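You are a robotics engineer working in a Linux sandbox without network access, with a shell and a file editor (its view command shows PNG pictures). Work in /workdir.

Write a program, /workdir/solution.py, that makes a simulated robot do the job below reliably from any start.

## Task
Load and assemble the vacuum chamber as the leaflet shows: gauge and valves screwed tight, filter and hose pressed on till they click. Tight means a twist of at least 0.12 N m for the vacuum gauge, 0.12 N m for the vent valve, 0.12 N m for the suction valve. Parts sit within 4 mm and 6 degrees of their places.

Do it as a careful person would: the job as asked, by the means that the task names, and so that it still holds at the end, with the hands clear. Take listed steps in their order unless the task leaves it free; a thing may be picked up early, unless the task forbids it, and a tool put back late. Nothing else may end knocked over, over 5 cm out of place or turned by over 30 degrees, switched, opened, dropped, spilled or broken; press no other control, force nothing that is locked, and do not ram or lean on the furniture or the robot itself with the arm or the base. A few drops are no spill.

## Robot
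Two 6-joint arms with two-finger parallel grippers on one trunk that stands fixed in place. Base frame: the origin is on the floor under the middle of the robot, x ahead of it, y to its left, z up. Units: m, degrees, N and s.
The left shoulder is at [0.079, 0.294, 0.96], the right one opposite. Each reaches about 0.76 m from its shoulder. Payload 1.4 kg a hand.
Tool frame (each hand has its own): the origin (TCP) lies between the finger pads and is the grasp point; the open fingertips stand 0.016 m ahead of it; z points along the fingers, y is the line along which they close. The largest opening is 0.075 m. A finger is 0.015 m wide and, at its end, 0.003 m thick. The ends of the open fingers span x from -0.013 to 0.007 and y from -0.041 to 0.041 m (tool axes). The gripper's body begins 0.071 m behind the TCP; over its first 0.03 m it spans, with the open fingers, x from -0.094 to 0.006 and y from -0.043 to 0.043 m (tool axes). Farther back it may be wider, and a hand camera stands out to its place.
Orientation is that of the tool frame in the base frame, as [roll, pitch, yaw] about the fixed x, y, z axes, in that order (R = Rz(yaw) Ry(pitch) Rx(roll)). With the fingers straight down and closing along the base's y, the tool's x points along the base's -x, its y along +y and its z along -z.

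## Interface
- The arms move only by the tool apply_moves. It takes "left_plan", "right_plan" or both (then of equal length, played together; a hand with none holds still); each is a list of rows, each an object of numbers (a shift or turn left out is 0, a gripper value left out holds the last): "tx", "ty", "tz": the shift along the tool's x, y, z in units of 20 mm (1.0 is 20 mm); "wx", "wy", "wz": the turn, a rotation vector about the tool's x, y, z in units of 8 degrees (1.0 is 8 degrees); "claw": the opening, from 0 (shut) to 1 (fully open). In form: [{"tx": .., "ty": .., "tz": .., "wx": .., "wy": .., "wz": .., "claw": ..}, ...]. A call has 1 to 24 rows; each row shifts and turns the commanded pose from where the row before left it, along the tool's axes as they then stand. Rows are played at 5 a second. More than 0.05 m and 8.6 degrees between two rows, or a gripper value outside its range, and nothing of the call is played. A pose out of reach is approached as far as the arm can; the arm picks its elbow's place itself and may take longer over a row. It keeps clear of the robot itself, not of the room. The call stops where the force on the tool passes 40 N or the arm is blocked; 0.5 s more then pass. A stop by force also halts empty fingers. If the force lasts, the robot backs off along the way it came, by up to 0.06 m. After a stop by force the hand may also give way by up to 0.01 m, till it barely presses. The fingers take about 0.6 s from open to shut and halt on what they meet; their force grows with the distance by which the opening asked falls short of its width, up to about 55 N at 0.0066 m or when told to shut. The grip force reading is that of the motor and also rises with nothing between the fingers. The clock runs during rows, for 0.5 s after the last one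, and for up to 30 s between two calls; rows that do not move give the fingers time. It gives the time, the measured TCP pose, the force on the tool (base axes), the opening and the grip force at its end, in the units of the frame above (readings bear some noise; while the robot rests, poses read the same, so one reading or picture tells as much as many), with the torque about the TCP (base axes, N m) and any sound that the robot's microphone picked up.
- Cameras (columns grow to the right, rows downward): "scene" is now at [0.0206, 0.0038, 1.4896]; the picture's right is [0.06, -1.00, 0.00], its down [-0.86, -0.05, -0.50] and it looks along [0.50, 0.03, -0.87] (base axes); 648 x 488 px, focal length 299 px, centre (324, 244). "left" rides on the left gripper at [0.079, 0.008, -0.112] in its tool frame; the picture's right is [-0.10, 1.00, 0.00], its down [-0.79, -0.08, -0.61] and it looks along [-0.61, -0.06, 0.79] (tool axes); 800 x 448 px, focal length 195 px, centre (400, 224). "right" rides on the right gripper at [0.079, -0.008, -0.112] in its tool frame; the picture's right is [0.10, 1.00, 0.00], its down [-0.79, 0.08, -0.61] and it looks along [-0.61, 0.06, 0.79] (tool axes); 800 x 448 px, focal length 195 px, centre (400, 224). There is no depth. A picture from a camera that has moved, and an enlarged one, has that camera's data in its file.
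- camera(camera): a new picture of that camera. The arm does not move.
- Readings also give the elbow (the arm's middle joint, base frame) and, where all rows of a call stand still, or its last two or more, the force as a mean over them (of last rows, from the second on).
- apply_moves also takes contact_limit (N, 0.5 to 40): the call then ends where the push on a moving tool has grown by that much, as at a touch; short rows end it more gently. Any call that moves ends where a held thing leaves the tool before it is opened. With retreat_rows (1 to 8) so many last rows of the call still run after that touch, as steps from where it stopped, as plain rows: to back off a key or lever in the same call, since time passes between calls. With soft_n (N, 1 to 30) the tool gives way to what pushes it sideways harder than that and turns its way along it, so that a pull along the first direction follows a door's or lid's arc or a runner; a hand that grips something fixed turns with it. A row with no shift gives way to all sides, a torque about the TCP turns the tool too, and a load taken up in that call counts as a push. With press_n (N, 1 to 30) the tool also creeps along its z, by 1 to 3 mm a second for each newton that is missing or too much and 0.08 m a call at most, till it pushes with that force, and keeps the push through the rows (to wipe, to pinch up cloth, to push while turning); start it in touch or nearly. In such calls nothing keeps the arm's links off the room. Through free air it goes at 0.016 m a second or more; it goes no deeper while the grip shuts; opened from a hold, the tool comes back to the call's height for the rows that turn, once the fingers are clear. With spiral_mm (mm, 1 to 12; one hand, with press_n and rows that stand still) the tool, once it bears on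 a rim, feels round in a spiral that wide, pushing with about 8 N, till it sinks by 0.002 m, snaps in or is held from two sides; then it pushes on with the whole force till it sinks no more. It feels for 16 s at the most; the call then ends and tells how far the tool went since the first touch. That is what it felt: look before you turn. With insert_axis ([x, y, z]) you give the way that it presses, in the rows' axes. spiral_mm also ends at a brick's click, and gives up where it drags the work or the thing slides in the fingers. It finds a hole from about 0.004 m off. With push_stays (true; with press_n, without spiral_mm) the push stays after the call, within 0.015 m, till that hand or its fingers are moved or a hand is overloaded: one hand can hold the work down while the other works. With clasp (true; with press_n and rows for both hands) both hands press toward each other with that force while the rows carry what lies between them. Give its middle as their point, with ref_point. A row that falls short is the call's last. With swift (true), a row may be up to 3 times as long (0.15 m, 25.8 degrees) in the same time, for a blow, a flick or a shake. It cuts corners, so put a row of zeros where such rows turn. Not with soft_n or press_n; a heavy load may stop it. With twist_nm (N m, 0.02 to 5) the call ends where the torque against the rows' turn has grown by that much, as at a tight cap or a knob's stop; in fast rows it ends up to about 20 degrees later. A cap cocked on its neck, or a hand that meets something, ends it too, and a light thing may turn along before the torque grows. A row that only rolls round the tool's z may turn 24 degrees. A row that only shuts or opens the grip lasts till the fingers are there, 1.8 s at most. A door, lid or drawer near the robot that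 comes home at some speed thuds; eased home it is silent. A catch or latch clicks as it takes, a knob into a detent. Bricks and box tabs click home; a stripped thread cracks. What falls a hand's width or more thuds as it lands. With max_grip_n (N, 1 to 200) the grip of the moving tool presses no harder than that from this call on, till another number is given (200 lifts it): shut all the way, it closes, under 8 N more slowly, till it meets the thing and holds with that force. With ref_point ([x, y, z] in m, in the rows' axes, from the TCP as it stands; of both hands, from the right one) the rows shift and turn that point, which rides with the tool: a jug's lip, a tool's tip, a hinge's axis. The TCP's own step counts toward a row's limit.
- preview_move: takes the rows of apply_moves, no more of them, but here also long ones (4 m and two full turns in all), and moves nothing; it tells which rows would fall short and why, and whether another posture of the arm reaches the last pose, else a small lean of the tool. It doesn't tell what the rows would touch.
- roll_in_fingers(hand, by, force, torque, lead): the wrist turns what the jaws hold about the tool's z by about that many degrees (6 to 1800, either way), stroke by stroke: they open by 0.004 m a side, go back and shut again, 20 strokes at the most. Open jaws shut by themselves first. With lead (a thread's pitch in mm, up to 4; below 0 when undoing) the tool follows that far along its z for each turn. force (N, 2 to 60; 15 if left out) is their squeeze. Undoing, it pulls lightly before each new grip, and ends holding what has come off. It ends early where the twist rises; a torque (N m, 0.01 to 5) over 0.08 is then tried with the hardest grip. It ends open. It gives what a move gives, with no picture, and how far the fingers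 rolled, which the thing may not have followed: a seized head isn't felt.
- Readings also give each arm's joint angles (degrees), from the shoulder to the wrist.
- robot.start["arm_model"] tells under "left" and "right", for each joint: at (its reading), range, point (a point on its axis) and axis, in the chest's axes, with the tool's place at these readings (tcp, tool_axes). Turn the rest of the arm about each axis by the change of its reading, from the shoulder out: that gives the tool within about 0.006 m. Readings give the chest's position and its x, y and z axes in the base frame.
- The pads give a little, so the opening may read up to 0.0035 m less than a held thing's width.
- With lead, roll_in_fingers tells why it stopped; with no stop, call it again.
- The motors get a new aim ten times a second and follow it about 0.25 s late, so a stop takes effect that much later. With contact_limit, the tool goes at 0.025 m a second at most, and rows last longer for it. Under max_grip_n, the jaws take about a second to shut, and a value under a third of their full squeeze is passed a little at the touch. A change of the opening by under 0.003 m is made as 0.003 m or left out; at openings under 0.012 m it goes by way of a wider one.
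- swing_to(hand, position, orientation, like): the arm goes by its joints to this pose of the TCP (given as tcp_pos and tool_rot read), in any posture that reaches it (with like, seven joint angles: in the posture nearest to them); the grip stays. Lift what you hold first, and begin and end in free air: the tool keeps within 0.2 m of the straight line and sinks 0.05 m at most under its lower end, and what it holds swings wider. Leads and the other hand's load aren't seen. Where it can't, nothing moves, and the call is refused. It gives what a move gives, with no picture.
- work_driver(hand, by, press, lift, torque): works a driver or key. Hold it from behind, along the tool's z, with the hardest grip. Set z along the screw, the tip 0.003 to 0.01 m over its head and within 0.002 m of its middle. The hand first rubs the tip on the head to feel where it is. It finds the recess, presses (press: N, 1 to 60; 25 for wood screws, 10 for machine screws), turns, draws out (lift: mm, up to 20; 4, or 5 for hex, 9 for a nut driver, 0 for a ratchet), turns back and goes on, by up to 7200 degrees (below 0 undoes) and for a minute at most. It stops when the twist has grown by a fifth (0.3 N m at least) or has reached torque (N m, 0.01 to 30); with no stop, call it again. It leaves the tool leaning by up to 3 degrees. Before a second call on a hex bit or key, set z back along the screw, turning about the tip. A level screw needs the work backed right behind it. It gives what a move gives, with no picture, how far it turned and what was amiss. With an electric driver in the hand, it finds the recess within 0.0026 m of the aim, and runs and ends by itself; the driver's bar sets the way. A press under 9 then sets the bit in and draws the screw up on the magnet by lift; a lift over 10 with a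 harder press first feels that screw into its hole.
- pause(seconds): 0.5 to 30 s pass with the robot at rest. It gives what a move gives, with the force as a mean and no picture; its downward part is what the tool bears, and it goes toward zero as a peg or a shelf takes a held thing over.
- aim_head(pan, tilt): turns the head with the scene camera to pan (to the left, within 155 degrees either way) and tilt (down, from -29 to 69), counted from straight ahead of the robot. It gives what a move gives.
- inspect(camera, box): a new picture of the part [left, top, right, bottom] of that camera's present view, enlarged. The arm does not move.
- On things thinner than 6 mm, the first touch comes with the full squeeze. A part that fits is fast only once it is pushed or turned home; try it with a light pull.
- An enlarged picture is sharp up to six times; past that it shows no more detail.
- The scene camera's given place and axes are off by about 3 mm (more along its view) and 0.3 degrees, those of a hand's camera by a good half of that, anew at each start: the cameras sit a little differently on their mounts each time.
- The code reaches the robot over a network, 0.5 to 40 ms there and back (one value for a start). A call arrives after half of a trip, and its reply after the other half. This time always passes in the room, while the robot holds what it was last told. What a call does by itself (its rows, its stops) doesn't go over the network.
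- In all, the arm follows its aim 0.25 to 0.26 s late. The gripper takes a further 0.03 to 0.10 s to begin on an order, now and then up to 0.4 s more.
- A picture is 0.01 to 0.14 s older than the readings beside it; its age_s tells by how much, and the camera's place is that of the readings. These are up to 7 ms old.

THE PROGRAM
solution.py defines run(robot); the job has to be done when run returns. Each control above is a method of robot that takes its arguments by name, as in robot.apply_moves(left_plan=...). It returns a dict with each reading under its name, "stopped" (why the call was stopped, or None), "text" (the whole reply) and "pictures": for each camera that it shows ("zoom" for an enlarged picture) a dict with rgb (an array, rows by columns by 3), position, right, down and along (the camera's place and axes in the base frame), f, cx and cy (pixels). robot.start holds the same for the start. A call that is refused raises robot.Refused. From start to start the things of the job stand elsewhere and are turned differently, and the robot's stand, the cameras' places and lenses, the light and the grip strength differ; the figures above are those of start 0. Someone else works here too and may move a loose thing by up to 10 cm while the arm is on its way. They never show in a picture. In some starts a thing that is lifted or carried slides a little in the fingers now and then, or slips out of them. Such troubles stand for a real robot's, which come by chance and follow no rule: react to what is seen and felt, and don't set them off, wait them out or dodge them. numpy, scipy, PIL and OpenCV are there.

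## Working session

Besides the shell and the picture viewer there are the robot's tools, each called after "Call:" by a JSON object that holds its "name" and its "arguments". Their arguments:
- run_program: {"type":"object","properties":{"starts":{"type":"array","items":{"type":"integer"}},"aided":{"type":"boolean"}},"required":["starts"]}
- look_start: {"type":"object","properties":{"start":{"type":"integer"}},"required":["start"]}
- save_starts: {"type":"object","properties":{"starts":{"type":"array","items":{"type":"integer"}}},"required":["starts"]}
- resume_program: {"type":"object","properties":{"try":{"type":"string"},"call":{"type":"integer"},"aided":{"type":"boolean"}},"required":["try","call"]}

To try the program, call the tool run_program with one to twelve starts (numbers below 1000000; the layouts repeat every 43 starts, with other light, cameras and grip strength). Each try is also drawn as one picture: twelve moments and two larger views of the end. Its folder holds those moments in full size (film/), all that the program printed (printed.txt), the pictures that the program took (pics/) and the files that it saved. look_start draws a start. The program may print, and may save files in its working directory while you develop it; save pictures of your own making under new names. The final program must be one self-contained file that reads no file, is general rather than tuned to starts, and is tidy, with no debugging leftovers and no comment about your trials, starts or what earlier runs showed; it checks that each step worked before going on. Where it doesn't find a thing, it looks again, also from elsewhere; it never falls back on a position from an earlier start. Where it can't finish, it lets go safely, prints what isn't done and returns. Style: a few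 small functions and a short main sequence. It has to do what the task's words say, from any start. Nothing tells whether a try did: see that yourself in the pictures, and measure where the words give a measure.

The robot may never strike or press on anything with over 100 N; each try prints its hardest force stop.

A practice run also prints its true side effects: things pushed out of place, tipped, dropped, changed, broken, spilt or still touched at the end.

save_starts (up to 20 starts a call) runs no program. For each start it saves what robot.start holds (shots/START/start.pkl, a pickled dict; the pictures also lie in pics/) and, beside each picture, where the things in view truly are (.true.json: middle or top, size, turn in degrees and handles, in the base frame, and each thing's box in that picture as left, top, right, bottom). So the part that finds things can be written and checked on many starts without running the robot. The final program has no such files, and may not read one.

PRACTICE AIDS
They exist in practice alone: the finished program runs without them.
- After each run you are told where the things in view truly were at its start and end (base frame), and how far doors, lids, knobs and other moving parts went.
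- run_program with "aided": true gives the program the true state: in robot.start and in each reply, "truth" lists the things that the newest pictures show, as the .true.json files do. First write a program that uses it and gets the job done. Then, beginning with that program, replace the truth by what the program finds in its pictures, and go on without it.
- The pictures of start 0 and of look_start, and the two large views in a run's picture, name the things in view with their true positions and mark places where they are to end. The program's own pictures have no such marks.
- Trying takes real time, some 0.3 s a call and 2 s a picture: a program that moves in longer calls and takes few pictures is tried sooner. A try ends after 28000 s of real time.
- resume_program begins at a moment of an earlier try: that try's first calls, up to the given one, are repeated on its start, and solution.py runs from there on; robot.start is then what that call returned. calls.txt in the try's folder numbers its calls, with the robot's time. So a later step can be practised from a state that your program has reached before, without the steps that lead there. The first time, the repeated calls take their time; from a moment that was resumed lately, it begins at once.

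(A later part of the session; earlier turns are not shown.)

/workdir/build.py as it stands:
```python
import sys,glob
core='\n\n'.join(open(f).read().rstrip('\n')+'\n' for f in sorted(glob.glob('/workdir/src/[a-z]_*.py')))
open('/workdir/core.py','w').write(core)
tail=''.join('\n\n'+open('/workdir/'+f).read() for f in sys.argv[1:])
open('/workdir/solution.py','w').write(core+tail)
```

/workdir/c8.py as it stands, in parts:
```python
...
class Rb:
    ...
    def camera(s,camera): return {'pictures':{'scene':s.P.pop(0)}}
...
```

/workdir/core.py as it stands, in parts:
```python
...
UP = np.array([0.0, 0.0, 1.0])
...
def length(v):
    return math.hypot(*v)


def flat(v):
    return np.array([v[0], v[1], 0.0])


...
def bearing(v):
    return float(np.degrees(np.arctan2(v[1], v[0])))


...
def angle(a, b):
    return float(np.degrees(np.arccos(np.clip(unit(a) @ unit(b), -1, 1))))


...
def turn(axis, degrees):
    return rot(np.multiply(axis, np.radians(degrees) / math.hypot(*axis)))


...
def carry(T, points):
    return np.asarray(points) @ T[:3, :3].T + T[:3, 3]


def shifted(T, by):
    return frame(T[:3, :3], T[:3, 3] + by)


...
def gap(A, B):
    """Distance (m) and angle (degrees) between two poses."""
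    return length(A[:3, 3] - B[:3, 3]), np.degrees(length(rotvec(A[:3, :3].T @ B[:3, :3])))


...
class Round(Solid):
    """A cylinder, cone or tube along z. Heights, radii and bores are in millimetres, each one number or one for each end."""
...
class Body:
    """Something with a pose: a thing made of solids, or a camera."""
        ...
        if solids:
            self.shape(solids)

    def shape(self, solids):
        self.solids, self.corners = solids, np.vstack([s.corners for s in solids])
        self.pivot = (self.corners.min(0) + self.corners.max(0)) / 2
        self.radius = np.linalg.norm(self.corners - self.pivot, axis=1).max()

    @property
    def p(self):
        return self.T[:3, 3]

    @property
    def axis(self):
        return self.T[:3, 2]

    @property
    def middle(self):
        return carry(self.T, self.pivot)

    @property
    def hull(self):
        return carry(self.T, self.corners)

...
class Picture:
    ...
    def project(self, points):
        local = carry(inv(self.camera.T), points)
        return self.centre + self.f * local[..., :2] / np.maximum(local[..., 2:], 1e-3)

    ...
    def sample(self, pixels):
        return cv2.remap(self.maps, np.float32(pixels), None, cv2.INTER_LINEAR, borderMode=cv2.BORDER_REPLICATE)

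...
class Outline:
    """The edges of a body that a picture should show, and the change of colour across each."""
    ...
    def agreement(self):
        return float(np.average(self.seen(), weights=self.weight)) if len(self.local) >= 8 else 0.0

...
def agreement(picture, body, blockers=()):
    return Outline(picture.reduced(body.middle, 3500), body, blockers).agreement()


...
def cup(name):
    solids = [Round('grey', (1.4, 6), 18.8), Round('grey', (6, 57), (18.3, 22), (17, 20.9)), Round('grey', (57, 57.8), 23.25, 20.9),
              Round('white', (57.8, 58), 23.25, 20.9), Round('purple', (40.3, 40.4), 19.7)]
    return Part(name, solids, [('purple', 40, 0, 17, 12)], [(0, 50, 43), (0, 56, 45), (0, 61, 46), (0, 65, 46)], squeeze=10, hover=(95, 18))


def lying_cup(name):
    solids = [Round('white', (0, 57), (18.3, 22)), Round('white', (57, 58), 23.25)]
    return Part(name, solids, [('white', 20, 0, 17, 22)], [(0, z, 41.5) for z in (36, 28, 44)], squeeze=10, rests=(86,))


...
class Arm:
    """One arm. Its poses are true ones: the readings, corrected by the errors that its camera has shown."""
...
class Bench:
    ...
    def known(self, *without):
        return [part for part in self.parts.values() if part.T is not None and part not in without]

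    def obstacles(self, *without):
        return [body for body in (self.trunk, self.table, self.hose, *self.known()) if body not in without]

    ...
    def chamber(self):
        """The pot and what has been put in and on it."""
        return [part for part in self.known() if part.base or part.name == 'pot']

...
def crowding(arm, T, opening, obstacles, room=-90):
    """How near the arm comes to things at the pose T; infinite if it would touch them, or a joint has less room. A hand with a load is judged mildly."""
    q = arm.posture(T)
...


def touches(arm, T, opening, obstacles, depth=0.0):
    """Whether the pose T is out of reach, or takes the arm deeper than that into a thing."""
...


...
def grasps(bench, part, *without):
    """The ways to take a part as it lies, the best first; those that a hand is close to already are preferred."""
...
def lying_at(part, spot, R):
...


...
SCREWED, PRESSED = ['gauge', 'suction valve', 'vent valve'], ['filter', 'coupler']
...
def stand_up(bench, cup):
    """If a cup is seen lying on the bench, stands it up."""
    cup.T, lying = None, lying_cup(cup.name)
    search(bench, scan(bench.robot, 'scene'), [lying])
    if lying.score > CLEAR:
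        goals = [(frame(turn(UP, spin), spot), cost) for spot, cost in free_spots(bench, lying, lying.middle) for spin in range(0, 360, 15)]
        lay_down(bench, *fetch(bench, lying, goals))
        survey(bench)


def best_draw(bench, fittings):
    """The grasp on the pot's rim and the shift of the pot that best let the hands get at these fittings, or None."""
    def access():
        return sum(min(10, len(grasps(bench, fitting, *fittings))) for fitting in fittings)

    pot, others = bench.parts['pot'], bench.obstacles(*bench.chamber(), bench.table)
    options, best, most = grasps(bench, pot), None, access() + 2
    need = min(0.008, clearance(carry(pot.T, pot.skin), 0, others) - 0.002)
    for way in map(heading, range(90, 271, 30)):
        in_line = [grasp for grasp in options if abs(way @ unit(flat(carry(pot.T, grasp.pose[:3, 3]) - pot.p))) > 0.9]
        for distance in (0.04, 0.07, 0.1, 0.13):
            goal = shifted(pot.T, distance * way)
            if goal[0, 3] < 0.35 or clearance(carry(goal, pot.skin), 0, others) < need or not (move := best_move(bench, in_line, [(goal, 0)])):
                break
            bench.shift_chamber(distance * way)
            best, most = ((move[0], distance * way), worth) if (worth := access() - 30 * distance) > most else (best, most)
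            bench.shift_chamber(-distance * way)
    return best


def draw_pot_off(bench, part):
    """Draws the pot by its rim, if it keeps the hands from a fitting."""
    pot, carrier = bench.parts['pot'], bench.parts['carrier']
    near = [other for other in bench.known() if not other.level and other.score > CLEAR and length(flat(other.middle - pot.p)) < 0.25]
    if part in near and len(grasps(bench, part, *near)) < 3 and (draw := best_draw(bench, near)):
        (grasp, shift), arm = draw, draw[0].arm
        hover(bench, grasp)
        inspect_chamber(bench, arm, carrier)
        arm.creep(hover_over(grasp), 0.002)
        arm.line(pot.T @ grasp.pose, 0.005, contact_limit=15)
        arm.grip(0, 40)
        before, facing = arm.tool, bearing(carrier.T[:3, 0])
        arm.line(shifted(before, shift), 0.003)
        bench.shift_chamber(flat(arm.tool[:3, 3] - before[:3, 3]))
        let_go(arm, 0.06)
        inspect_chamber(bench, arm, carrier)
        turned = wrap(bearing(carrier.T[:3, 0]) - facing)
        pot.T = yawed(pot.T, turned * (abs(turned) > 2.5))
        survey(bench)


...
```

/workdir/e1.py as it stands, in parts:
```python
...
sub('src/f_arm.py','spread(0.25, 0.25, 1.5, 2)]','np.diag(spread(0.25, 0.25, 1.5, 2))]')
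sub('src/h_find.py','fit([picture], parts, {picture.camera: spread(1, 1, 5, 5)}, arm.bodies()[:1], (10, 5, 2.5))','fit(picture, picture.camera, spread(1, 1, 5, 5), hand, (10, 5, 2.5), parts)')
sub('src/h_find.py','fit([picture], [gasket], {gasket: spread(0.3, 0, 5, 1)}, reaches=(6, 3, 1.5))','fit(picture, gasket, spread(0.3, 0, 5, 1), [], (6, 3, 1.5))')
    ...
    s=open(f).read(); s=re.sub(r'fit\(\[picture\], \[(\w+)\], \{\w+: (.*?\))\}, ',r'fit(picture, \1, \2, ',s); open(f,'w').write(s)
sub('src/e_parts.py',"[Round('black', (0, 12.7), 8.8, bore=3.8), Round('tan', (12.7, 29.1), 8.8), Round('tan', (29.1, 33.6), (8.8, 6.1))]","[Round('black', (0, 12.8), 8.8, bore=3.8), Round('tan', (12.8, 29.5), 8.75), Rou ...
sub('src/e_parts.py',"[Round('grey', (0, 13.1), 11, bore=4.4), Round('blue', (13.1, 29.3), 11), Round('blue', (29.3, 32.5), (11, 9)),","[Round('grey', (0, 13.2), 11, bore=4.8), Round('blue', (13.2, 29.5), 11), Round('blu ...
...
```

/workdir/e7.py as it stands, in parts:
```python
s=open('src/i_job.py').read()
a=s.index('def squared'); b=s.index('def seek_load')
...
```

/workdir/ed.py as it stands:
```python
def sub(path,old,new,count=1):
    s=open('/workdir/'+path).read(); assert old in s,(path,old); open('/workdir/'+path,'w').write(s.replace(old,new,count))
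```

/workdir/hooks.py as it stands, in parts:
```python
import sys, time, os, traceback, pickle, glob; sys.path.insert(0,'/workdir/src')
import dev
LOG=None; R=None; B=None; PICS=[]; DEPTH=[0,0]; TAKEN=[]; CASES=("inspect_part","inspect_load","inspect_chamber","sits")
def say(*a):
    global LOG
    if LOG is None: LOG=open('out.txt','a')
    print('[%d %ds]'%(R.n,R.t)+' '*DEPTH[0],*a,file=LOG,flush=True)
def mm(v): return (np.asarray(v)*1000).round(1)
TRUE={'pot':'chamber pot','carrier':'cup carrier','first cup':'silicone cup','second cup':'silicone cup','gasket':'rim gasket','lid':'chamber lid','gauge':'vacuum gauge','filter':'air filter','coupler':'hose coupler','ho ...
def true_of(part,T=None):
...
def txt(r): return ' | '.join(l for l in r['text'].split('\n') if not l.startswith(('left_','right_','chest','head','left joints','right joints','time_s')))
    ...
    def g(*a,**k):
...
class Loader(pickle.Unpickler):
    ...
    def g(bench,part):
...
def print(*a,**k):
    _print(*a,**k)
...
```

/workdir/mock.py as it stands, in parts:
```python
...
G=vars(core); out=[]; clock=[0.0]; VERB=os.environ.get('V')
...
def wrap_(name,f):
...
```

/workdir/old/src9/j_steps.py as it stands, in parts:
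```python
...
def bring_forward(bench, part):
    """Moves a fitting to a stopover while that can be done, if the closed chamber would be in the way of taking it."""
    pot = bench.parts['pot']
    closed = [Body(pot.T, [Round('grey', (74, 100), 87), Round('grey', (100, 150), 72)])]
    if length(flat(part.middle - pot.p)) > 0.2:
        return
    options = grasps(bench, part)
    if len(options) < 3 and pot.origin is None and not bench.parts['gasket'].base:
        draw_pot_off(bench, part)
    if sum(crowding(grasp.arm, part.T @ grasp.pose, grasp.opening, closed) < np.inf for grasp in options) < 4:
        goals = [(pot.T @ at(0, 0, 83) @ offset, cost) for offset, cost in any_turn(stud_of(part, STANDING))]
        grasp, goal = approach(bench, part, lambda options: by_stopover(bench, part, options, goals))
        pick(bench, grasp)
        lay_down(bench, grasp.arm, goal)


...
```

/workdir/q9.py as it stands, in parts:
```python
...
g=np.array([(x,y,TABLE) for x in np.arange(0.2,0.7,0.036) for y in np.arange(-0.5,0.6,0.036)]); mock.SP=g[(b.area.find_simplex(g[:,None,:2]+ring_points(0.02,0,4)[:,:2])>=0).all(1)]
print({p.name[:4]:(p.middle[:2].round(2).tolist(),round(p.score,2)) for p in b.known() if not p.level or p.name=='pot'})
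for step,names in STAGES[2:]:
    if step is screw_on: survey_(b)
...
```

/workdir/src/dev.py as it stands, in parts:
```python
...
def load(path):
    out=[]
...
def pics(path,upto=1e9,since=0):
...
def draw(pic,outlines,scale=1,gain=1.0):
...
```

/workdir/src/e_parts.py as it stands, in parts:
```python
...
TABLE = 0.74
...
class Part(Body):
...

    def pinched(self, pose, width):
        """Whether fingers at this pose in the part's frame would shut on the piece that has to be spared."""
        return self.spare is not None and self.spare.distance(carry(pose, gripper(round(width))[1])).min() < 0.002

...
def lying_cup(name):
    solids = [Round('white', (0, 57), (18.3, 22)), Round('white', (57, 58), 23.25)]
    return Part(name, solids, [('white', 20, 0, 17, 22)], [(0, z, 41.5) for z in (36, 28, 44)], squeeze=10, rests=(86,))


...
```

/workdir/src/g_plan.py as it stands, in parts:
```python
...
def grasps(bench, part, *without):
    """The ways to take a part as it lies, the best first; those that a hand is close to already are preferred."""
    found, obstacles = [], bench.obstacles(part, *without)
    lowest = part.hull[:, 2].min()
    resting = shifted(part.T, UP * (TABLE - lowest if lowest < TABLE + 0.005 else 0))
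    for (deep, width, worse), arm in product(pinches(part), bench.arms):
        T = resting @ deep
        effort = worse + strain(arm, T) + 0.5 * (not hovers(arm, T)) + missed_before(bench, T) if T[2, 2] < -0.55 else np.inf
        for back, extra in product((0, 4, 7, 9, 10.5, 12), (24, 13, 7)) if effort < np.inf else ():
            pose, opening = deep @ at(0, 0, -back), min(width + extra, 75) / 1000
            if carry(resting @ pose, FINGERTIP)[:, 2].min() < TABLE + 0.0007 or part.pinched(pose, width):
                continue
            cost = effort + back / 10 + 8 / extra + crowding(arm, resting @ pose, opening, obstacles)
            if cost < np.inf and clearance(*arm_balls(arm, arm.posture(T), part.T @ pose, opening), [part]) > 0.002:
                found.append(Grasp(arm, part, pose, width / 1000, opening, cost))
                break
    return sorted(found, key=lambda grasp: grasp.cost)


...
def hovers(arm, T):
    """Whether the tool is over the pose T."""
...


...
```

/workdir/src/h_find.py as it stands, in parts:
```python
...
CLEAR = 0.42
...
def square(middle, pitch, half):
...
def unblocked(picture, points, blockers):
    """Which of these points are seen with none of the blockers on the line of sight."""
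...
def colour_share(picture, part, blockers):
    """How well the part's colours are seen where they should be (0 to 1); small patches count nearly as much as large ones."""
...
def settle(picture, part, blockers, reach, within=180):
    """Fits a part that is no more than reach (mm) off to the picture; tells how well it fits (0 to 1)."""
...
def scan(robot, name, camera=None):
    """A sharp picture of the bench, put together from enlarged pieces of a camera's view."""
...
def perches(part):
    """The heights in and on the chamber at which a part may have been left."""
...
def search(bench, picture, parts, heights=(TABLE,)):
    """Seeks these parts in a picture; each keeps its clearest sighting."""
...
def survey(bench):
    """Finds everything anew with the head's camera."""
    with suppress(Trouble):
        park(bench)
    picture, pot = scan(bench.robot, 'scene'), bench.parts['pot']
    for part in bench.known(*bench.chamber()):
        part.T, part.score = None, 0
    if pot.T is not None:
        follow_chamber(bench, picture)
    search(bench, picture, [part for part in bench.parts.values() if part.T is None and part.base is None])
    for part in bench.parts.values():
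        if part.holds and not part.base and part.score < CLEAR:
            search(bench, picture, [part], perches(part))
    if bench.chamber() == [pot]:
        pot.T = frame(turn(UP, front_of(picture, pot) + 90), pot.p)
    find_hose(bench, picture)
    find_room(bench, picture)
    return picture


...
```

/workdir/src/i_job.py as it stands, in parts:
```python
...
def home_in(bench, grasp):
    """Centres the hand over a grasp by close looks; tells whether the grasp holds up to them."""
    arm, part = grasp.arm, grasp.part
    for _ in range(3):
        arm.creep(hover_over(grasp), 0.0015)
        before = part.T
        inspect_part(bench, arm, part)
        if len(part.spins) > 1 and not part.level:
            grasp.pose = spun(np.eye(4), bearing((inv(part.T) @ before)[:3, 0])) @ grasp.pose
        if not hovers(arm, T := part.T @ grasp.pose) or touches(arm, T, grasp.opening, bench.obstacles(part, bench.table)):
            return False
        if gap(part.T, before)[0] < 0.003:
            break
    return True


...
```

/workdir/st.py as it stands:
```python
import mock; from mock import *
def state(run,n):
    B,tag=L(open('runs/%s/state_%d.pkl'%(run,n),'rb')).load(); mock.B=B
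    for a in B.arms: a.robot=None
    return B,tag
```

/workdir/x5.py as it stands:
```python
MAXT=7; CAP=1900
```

```bash
cd /workdir && python - <<'E'
from ed import sub
sub('src/h_find.py','''    """Finds everything anew with the head's camera."""''','''    """Finds everything anew with the head's camera; a part that is hidden from it is taken to lie where a hand's camera has seen it."""''')
sub('src/h_find.py',"""    for part in bench.known(*bench.chamber()):
        part.T, part.score = None, 0
""","""    former = {part: part.T for part in bench.known() if part.score > CLEAR and not part.level}
    for part in bench.known(*bench.chamber()):
        part.T, part.score = None, 0
""")
sub('src/h_find.py',"""        if part.holds and not part.base and part.score < CLEAR:
            search(bench, picture, [part], perches(part))
""","""        if part.holds and not part.base and part.score < CLEAR:
            search(bench, picture, [part], perches(part))
        if part in former and part.score < CLEAR and unblocked(picture, carry(former[part], part.skin), bench.chamber()).mean() < 0.7:
            part.T, part.score = former[part], CLEAR + 0.01
""")
sub('q9.py',"print({p.name","""import dev
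TR={}
for c in dev.load('runs/'+run)[:n+45]:
    for t in c['reply'].get('truth') or []: TR[t['name']]=t
for nm,tn in (('suction valve','suction valve'),('vent valve','vent valve'),('filter','air filter'),('gauge','vacuum gauge')):
    p=b.parts[nm]
    if p.score<CLEAR and tn in TR: t=TR[tn]; p.T=lying_at(p,np.array(t['centre']),turn(UP,t['yaw']-90)@turn([0,1,0],t['tilt'])); p.score=1; print('truth',nm)
print({p.name""")
E
python build.py hooks.py x5.py; (python q9.py 037_start17 217; ) > o1.txt 2>&1 & (python q9.py 037_start25 137;) > o2.txt 2>&1; wait; cat o1.txt o2.txt
```

```text
truth suction valve
{'pot': ([0.47, 0.05], 0.6), 'gaug': ([0.51, -0.12], 0.69), 'suct': ([0.6, 0.03], 1), 'vent': ([0.35, -0.07], 0.63), 'filt': ([0.54, -0.38], 0.73), 'coup': ([0.34, 0.4], 0.64)}
037_start17 158s/793s POT('l+0', array([-0.02,  0.03]), array([0.45, 0.08])) ~gaug ~suct FAIL(attempt/shift_aside: no hand can get at the suction valve) ~vent ~filt |gask l-0 >+0 ~coup |lid r+30 >+30 |gaug r+40 >+40 |suct rough r+40 [0.59 0.03 0.76] open 42 to [ 0.45 -0.14  0.76] SHIFTED r-1 _ r+41 >-50 |vent r+42 >-50 l+10 |filt r+25 >-70 l+30 |coup l-15 _ l+20 >-70
{'pot': ([0.49, 0.09], 0.58), 'gaug': ([0.5, -0.08], 0.62), 'suct': ([0.64, -0.23], 0.61), 'vent': ([0.39, -0.06], 0.68), 'filt': ([0.61, 0.01], 0.73), 'coup': ([0.36, 0.6], 0.7)}
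037_start25 75s/763s ~gaug ~suct ~vent ~filt FAIL(attempt/shift_aside: no hand can get at the filter) |gask HOSE l-0 l-0 >-0 ~coup |lid r+40 >+40 |gaug l+31 >+30 |suct r+41 >-50 |vent l+38 >-50 l+10 |filt rough r+40 [0.61 0.   0.76] open 32 to [ 0.41 -0.07  0.76] SHIFTED r+26 _ r+42 >-50 l+30 |coup l+27 >-60
```

```bash
cd /workdir && python - <<'E'
from ed import sub
sub('src/j_steps.py','''def best_draw(bench, fittings):
    """The grasp on the pot's rim and the shift of the pot that best let the hands get at these fittings, or None."""
    def access():
        return sum(min(10, len(grasps(bench, fitting, *fittings))) for fitting in fittings)

    pot, others = bench.parts['pot'], bench.obstacles(*bench.chamber(), bench.table)
    options, best, most = grasps(bench, pot), None, access() + 2
''','''def later_grasps(bench, part):
    """In how many ways a fitting can be taken when its turn has come and the chamber is closed."""
    closed = [Body(bench.parts['pot'].T, [Round('grey', (74, 100), 87), Round('grey', (100, 150), 72)])]
    gone = [bench.parts[name] for name in takewhile(lambda name: name != part.name, SCREWED)]
    return sum(crowding(grasp.arm, part.T @ grasp.pose, grasp.opening, closed) < np.inf for grasp in grasps(bench, part, *gone))


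def access(bench, part):
    """How well the hands get at a fitting, later or else now (0 to 10)."""
    return min(10, later if (later := later_grasps(bench, part)) > 9 else max(later, len(grasps(bench, part)) / 2))


def best_draw(bench, fittings):
    """The grasp on the pot's rim and the shift of the pot that best let the hands get at these fittings, or None."""
    def worth():
        return sum(access(bench, fitting) ** 0.5 for fitting in fittings)

    pot, others = bench.parts['pot'], bench.obstacles(*bench.chamber(), bench.table)
    options, best, most = grasps(bench, pot), None, worth()
''')
sub('src/j_steps.py',"""            best, most = ((move[0], distance * way), worth) if (worth := access() - 30 * distance) > most else (best, most)
""","""            best, most = ((move[0], distance * way), gain) if (gain := worth() - 8 * distance) > most else (best, most)
""")
sub('src/j_steps.py',"len(grasps(bench, part, *near)) < 3 and","access(bench, part) < 2.5 and")
sub('src/j_steps.py',"""    closed = [Body(pot.T, [Round('grey', (74, 100), 87), Round('grey', (100, 150), 72)])]
    if length(flat(part.middle - pot.p)) > 0.2:
        return
    options = grasps(bench, part, *(bench.parts[name] for name in takewhile(lambda name: name != part.name, SCREWED)))
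    if sum(crowding(grasp.arm, part.T @ grasp.pose, grasp.opening, closed) < np.inf for grasp in options) < 4:
""","""    if length(flat(part.middle - pot.p)) < 0.2 and later_grasps(bench, part) < 4:
""")
E
python build.py hooks.py x5.py; sed -i 's/^for step,names in STAGES\[2:\]:/for step,names in STAGES[2:int(os.environ.get("TO",9))]:/' q9.py; (python q9.py 037_start17 217; ) > o1.txt 2>&1 & (python q9.py 037_start25 137; TO=4 python q9.py 037_start27 114 ) > o2.txt 2>&1; wait; cat o1.txt o2.txt
```

```text
truth suction valve
{'pot': ([0.47, 0.05], 0.6), 'gaug': ([0.51, -0.12], 0.69), 'suct': ([0.6, 0.03], 1), 'vent': ([0.35, -0.07], 0.63), 'filt': ([0.54, -0.38], 0.73), 'coup': ([0.34, 0.4], 0.64)}
037_start17 173s/765s POT('l+0', array([-0.03,  0.06]), array([0.43, 0.11])) ~gaug ~suct ~vent ~filt |gask l-0 >+0 ~coup |lid r+30 >+30 |gaug r+40 >+40 |suct r+39 _ r+41 >-50 |vent r+42 >-50 l+10 |filt r+25 >-70 l+30 |coup l-15 _ l+20 >-70
{'pot': ([0.49, 0.09], 0.58), 'gaug': ([0.5, -0.08], 0.62), 'suct': ([0.64, -0.23], 0.61), 'vent': ([0.39, -0.06], 0.68), 'filt': ([0.61, 0.01], 0.73), 'coup': ([0.36, 0.6], 0.7)}
037_start25 150s/770s POT('l+10', array([0.  , 0.04]), array([0.49, 0.13])) ~gaug ~suct ~vent ~filt |gask HOSE l-0 l-0 >-0 ~coup |lid r+40 >+40 |gaug l+31 >+30 |suct r+31 _ l+41 >-50 |vent r+38 >-50 l+10 |filt r+36 _ r+22 >-70 l+30 |coup l+37 >-50
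truth suction valve
{'pot': ([0.47, 0.05], 0.56), 'gaug': ([0.46, -0.1], 0.6), 'suct': ([0.57, 0.01], 1), 'vent': ([0.31, -0.11], 0.6), 'filt': ([0.5, -0.3], 0.66), 'coup': ([0.34, 0.47], 0.52)}
037_start27 132s/23s POT('l+0', array([-0.03,  0.06]), array([0.43, 0.11])) ~gaug ~suct ~vent ~filt
```

```bash
cd /workdir && cat src/dev.py | head -45; cat d1.py | head -30
```

```text
"""development helpers: logging proxy"""
import pickle, time, numpy as np
np.set_printoptions(precision=4,suppress=True,linewidth=170)
class Log:
    def __init__(self, robot):
        self._r=robot; self.start=robot.start; self.Refused=robot.Refused; self.n=0; self.npic=0
        self.f=open('log.pkl','wb'); self.tag=''; self.t=0; self.truth=robot.start.get('truth') or []; self.peak=''
        self._dump('start',{},robot.start)
    def _dump(self,name,k,r):
        c={a:b for a,b in r.items() if a!='pictures'}
        c['pictures']={a:{x:y for x,y in b.items() if x!='rgb'} for a,b in r.get('pictures',{}).items()}
        pickle.dump(dict(n=self.n,call=name,args=k,reply=c,npic=self.npic,tag=self.tag,real=time.time()),self.f); self.f.flush()
    def __getattr__(self,name):
        fn=getattr(self._r,name)
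        def call(**k):
            r=fn(**k); self.n+=1; self.last=r; self.t=r.get('time_s',self.t)
            if r.get('pictures') and r.get('truth'): self.truth=r['truth']+[t for t in self.truth if t['name'] not in [u['name'] for u in r['truth']]]
            if name=='apply_moves' and len(k.get('left_plan',k.get('right_plan')))>3:
                h='left' if 'left_plan' in k else 'right'; self.peak='F %s M %s'%(r[h+'_wrist_force'],r[h+'_moment'])
            if r.get('pictures'): self.npic+=1
            self._dump(name,k,r); return r
        return call
def load(path):
    out=[]
    with open(path+'/log.pkl','rb') as f:
        while True:
            try: out.append(pickle.load(f))
            except EOFError: return out
def pics(path,upto=1e9,since=0):
    import cv2,glob
    files=sorted(glob.glob(path+'/pics/*.png'),key=lambda f:int(f.split('/')[-1].split('_')[0])); out=[]; last=None
    byk={}
    for f in files: byk.setdefault(f.split('_')[-1][:-4],[]).append(f)
    L=load(path)
    need={}
    for e in L:
        for c in e['reply']['pictures']: need[c]=need.get(c,0)+1
    for c in byk: byk[c]=byk[c][max(0,len(byk[c])-need.get(c,0)):]
    for e in L:
        if e['n']>upto: break
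        if 'left_tcp_pos' in e['reply']: last=e['reply']
        for c,p in e['reply']['pictures'].items():
            if not byk.get(c): continue
            f=byk[c].pop(0)
            if e['n']<since: continue
from scans import *; from core import *; import time,dev
TRUE={'pot':'chamber pot','carrier':'cup carrier','first cup':'silicone cup','second cup':'silicone cup','gasket':'rim gasket','lid':'chamber lid','gauge':'vacuum gauge','filter':'air filter','coupler':'hose coupler','holder':'fittings holder','pump':'vacuum pump'}
class Replay:
    def __init__(s,n):
        s.wide,s.big,_,s.arms=scan_(n); s.start=pickle.load(open('shots/%d/start.pkl'%n,'rb'))
        s.full=cv2.resize(s.wide['rgb'],None,fx=6,fy=6,interpolation=cv2.INTER_CUBIC).astype(np.float32)
        for i in range(3):
            for j in range(5):
                t=s.big['rgb'][486*i:486*i+486,648*j:648*j+648]; w=s.full[648+486*i:648+486*i+486,324+648*j:324+648*j+648]; w[:]=t*np.median(w)/np.median(t)
    def camera(s,camera): return {'pictures':{'scene':s.wide}}
    def aim_head(s,**k): pass
    def inspect(s,camera,box):
        l,t,r,b=box; k=648/(r-l); rgb=cv2.resize(s.full[6*t:6*b,6*l:6*r],(648,488),interpolation=cv2.INTER_AREA).clip(0,255).astype(np.uint8)
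        return {'pictures':{'zoom':dict(s.wide,rgb=rgb,f=s.wide['f']*k,cx=(324-l)*k,cy=(244-t)*k)}}
import scans; scan_=scans.scan
def setup(n):
    r=Replay(n); b=Bench(r); b.head=None
    for a,(q,read) in zip(b.arms,r.arms): a.q,a.read,a.aim=q,read,read
    return b
def dist(n,part,T):
    c=carry(T,part.pivot); L=[length(flat(c-t['centre'])) for t in truths(n) if t['name']==TRUE.get(part.name,part.name)]
    return round(1000*min(L)) if L else -1
if __name__=='__main__':
  for n in map(int,sys.argv[1:]):
    b=setup(n); pic=scan(b.robot,'scene'); t0=time.time(); search(b,pic)
    print(n,'%.0fs'%(time.time()-t0),' '.join('%s %s'%(p.name[:4],'%.2f(%d)'%(p.score,dist(n,p,p.T)) if p.T is not None else '---') for p in b.parts.values()),flush=True)
```

```bash
cd /workdir && sed -n 45,60p src/dev.py; cat > q10.py <<'E'
from st import *
import dev,time
run='037_start31'; b,tag=state(run,126)
for p in b.parts.values(): p.refuted=[]; p.swivel=0 if p.level else 35
P=list(dev.pics('runs/'+run,126,114)); print(len(P),type(P[0]),[x if not isinstance(x,(dict,np.ndarray)) else type(x) for x in P[0]] if isinstance(P[0],tuple) else list(P[0]))
pickle.dump(P,open('v/p31.pkl','wb'))
E
python q10.py
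```

```text
            if e['n']<since: continue
            out.append(dict(p,rgb=cv2.imread(f)[:,:,::-1].copy(),n=e['n'],tag=e['tag'],cam=e['args'].get('camera',c),kind=c,state=last,file=f,truth=e['reply'].get('truth')))
    return out
def draw(pic,outlines,scale=1,gain=1.0):
    import cv2
    im=cv2.convertScaleAbs(cv2.resize(np.ascontiguousarray(pic.rgb[:,:,::-1]),None,fx=scale,fy=scale,interpolation=cv2.INTER_CUBIC),alpha=gain)
    for o in outlines:
        if o.picture is not pic or not len(o.local): continue
        off,cl=o.offsets(3)
        for (u,v),f,c in zip((o.pixels()+0.5)*scale-0.5,off,cl):
            cv2.circle(im,(int(u*16),int(v*16)),14,(0,255,0) if abs(f)<1.3 and c>0.3 else (255,0,255),-1,cv2.LINE_AA,4)
    return im
9 <class 'dict'> ['position', 'right', 'down', 'along', 'f', 'cx', 'cy', 'age_s', 'rgb', 'n', 'tag', 'cam', 'kind', 'state', 'file', 'truth']
```

```bash
cd /workdir && cat > q10.py <<'E'
from st import *
import dev,time
run='037_start31'; b,tag=state(run,126)
for p in b.parts.values(): p.refuted=[]; p.swivel=0 if p.level else 35
P=pickle.load(open('v/p31.pkl','rb'))
class Rb:
    def camera(s,camera): s.k=1; return {'pictures':{'scene':P[0]}}
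    def inspect(s,camera,box): s.k+=1; return {'pictures':{'zoom':P[s.k-1]}}
b.robot=Rb(); pic=scan(b.robot,'scene'); cup=b.parts['second cup']; cup.T=None; cup.score=0
search(b,pic,[cup]); print('table',cup.score); search(b,pic,[cup],perches(cup)); print('perch',cup.score); cup.T=None
ly=lying_cup('second cup'); search(b,pic,[ly]); print(ly.score,ly.middle,angle(ly.axis,UP),bearing(ly.axis),[(t['centre'],t['yaw'],t['tilt']) for t in P[0]['truth'] if t['name']=='silicone cup'])
for a in b.arms: a.lag=np.zeros(6)
G['survey']=lambda b:0; cup.T=None
Arm.grip=lambda s,o,*a:setattr(s,'width',o or 0.0405)
stand_up(b,cup); print(' '.join(out))
E
V=1 python q10.py
```

```text
table 0
perch 0
0.343247667894552 [ 0.2317 -0.1625  0.7612] 85.45876172291156 -99.30904228792691 [([0.376, -0.126, 0.779], 5.0, 0), ([0.233, -0.158, 0.761], 176.0, 86)]
```

```bash
cd /workdir && cat >> q10.py <<'E'
ly.T=lying_at(ly,np.array([0.233,-0.158,0.761]),turn(UP,86)@turn([0,1,0],86)); print('true pose',settle(pic,ly,[],3),agreement(pic,ly),colour_share(pic,ly,[]))
u=pic.project(ly.middle); g=square(u,3,6); print((pic.sample(g)-pic.cast).mean((0,1)),(pic.sample(g)-pic.cast)[:,6,0].round(2),(pic.sample(square(u+[150,0],3,6))-pic.cast).mean((0,1)))
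im=dev.draw(pic,[Outline(pic,ly)],scale=1); u=u.astype(int); cv2.imwrite('v.png',cv2.resize(np.hstack([im[u[1]-80:u[1]+80,u[0]-100:u[0]+100],pic.rgb[u[1]-80:u[1]+80,u[0]-100:u[0]+100,::-1]]),None,fx=3,fy=3,interpolation=cv2.INTER_CUBIC))
E
python q10.py | tail -2
```

```text
true pose 0.5067937880971725 0.6717078187686429 0.3823685484631009
[5.5812 0.0104 0.0152] [5.58 5.58 5.58 5.58 5.58 5.58 5.58 5.58 5.58 5.58 5.58 5.58 5.58] [ 5.2005 -0.0318 -0.0623]
```

View /workdir/v.png

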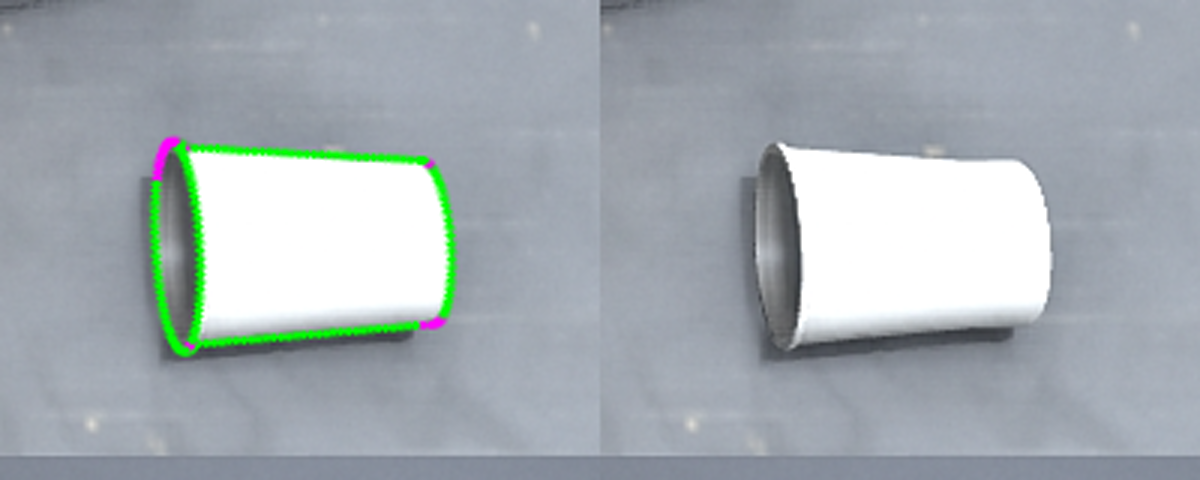

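```bash
cd /workdir && python - <<'E'
from ed import sub
sub('src/e_parts.py',"    solids = [Round('white', (0, 57), (18.3, 22)), Round('white', (57, 58), 23.25)]\n","    solids = [Round('white', (1.4, 57), (17.6, 22)), Round('grey', (57, 58), 23)]\n")
sub('src/j_steps.py',"    if lying.score > CLEAR:\n","    if lying.score > 0.35:\n")
E
python build.py hooks.py x5.py; V=1 python q10.py | head -12
```

```text
table 0
perch 0
0.5574400737559462 [ 0.2316 -0.1598  0.7625] 88.88737983999206 91.14968711442035 [([0.376, -0.126, 0.779], 5.0, 0), ([0.233, -0.158, 0.761], 176.0, 86)]Traceback (most recent call last):
  File "/workdir/q10.py", line 15, in <module>
    stand_up(b,cup); print(' '.join(out))
    ~~~~~~~~^^^^^^^
  File "/workdir/core.py", line 1886, in stand_up
    lay_down(bench, *fetch(bench, lying, goals))
                     ~~~~~^^^^^^^^^^^^^^^^^^^^^
  File "/workdir/core.py", line 1728, in fetch
    grasp, _ = approach(bench, part, choose)
               ~~~~~~~~^^^^^^^^^^^^^^^^^^^^^
  File "/workdir/core.py", line 1631, in approach
    raise Trouble(f'no grasp on the {part.name} holds up to a close look')
core.Trouble: no grasp on the second cup holds up to a close look
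```

```bash
cd /workdir && python - <<'E'
s=open('q10.py').read().split("stand_up(b,cup)")[0]
s+='''
wrap_('hover',lambda b,g:say('hover %s %s cost %.1f yaw %.0f'%(txt(g.arm,g.part.T@g.pose),(g.part.T@g.pose)[:3,3],g.cost,bearing((g.part.T@g.pose)[:3,1]))))
_hi=home_in
def hi(b,g):
    r=_hi(b,g); T=g.part.T@g.pose; say('home %s %s %s'%(r,gap(g.arm.tool,T),touches(g.arm,T,g.opening,b.obstacles(g.part,b.table)))); return r
G['home_in']=hi
stand_up(b,cup); print(' '.join(out))
'''
open('q10.py','w').write(s)
E
V=1 python q10.py 2>&1 | sed -n 4,16p
```

```text
    0 hover r-39 [ 0.2315 -0.159   0.7656] cost 2.4 yaw -179
   10 home False (0.04649372990570655, np.float64(0.0405542700816078)) True
   14 home False (0.04649372990570655, np.float64(0.0405542700816078)) True
   17 home False (0.04649372990570655, np.float64(0.0405542700816078)) True
   21 home False (0.04649372990570655, np.float64(0.0405542700816078)) True
   24 home False (0.04649372990570655, np.float64(0.0405542700816078)) True
Traceback (most recent call last):
  File "/workdir/q10.py", line 21, in <module>
    stand_up(b,cup); print(' '.join(out))
    ~~~~~~~~^^^^^^^
  File "/workdir/core.py", line 1886, in stand_up
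    lay_down(bench, *fetch(bench, lying, goals))
                     ~~~~~^^^^^^^^^^^^^^^^^^^^^
```

```bash
cd /workdir && sed -i "s/; return r$/; q=g.arm.posture(T); print(q,joint_room(q),[(getattr(o,'name',type(o).__name__),round(clearance(*arm_balls(g.arm,q,T,g.opening),[o]),4)) for o in b.obstacles(g.part)], g.pose[:3,3]); raise SystemExit/" q10.py; V=1 python q10.py 2>&1 | sed -n 4,16p
```

```text
    0 hover r-39 [ 0.2315 -0.159   0.7656] cost 2.4 yaw -179
   10 home False (0.04649372990570655, np.float64(0.0405542700816078)) True
[ 56.2855  50.4416 106.7993  59.4937 106.6559 -28.0931] 28.506321803330316 [('Body', np.float64(0.0064)), ('Body', np.float64(0.0025)), ('Cloud', 0.04), ('carrier', np.float64(0.0127)), ('gasket', 0.04), ('pump', 0.04), ('leaflet', 0.04), ('first cup', 0.04), ('lid', 0.04), ('pot', np.float64(-0.0003)), ('holder', 0.04), ('gauge', 0.04), ('suction valve', 0.04), ('vent valve', 0.04), ('filter', 0.04)] [-0.003   0.0003  0.0306]
```

```bash
cd /workdir && python - <<'E'
from ed import sub
sub('src/g_plan.py',"""    lowest = part.hull[:, 2].min()
    resting = shifted(part.T, UP * (TABLE - lowest if lowest < TABLE + 0.005 else 0))
""","")
sub('src/g_plan.py',"    found, obstacles = [], bench.obstacles(part, *without)\n","    found, obstacles, resting = [], bench.obstacles(part, *without), part.resting\n")
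sub('src/e_parts.py',"    def pinched(self",'''    @property
    def resting(self):
        """Its pose; if that is about on the bench, then right on it."""
        lowest = self.hull[:, 2].min()
        return shifted(self.T, UP * (TABLE - lowest if lowest < TABLE + 0.005 else 0))

    def pinched(self''')
sub('src/i_job.py',"if not hovers(arm, T := part.T @ grasp.pose) or touches(arm, T, grasp.opening","if not hovers(arm, T := part.resting @ grasp.pose) or touches(arm, T, grasp.opening")
E
python build.py hooks.py x5.py; sed -i "s/; q=g.arm.posture(T); print.*$/; return r/" q10.py; V=1 python q10.py 2>&1 | sed -n 4,16p
```

```text
    0 hover r-39 [ 0.2315 -0.159   0.7656] cost 2.4 yaw -179
   10 home False (0.04649372990570655, np.float64(0.0405542700816078)) True
   14 home False (0.04649372990570655, np.float64(0.0405542700816078)) True
   17 home False (0.04649372990570655, np.float64(0.0405542700816078)) True
   21 home False (0.04649372990570655, np.float64(0.0405542700816078)) True
   24 home False (0.04649372990570655, np.float64(0.0405542700816078)) True
Traceback (most recent call last):
  File "/workdir/q10.py", line 21, in <module>
    stand_up(b,cup); print(' '.join(out))
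    ~~~~~~~~^^^^^^^
  File "/workdir/core.py", line 1890, in stand_up
    lay_down(bench, *fetch(bench, lying, goals))
                     ~~~~~^^^^^^^^^^^^^^^^^^^^^
```

```bash
cd /workdir && sed -i "s/; return r$/; T=g.part.resting@g.pose; q=g.arm.posture(T); print(g.part.resting[2,3]-g.part.T[2,3],crowding(g.arm,T,g.opening,b.obstacles(g.part)),touches(g.arm,T,g.opening,b.obstacles(g.part,b.table)),hovers(g.arm,T),[round(clearance(*arm_balls(g.arm,q,T,g.opening),[b.parts['pot']],l),4) for l in (0.008,0.04)]); raise SystemExit/" q10.py; V=1 python q10.py 2>&1 | sed -n 4,16p; sed -n 33,92p src/c_shapes.py | grep -n -A12 "def distance"
```

```text
    0 hover r-39 [ 0.2315 -0.159   0.7656] cost 2.4 yaw -179
   10 home False (0.04649372990570655, np.float64(0.0405542700816078)) True
0.0 0.6840719385537706 True True [np.float64(-0.0003), np.float64(-0.0003)]
20:    def distance(self, points):
21-        outside = (self.planes[:, :3] @ points.T + self.planes[:, 3:]).max(0)
22-        return outside if self.bore is None else np.maximum(outside, -(self.bore[:, :3] @ points.T + self.bore[:, 3:]).max(0))
23-
24-    def skin(self, spacing):
25-        """Points all over the surface."""
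26-        points = []
27-        for corners in self.corners[ConvexHull(self.corners).simplices]:
28-            n = int(np.ptp(corners, axis=0).max() / spacing) + 1
29-            points.append(np.array([(i, j, n - i - j) for i in range(n + 1) for j in range(n + 1 - i)]) @ corners / n)
30-        points = np.vstack([self.corners, *points])
31-        first = np.unique((points / spacing).round(), axis=0, return_index=True)[1]
32-        return points[np.union1d(first, np.arange(len(self.corners)))]
```

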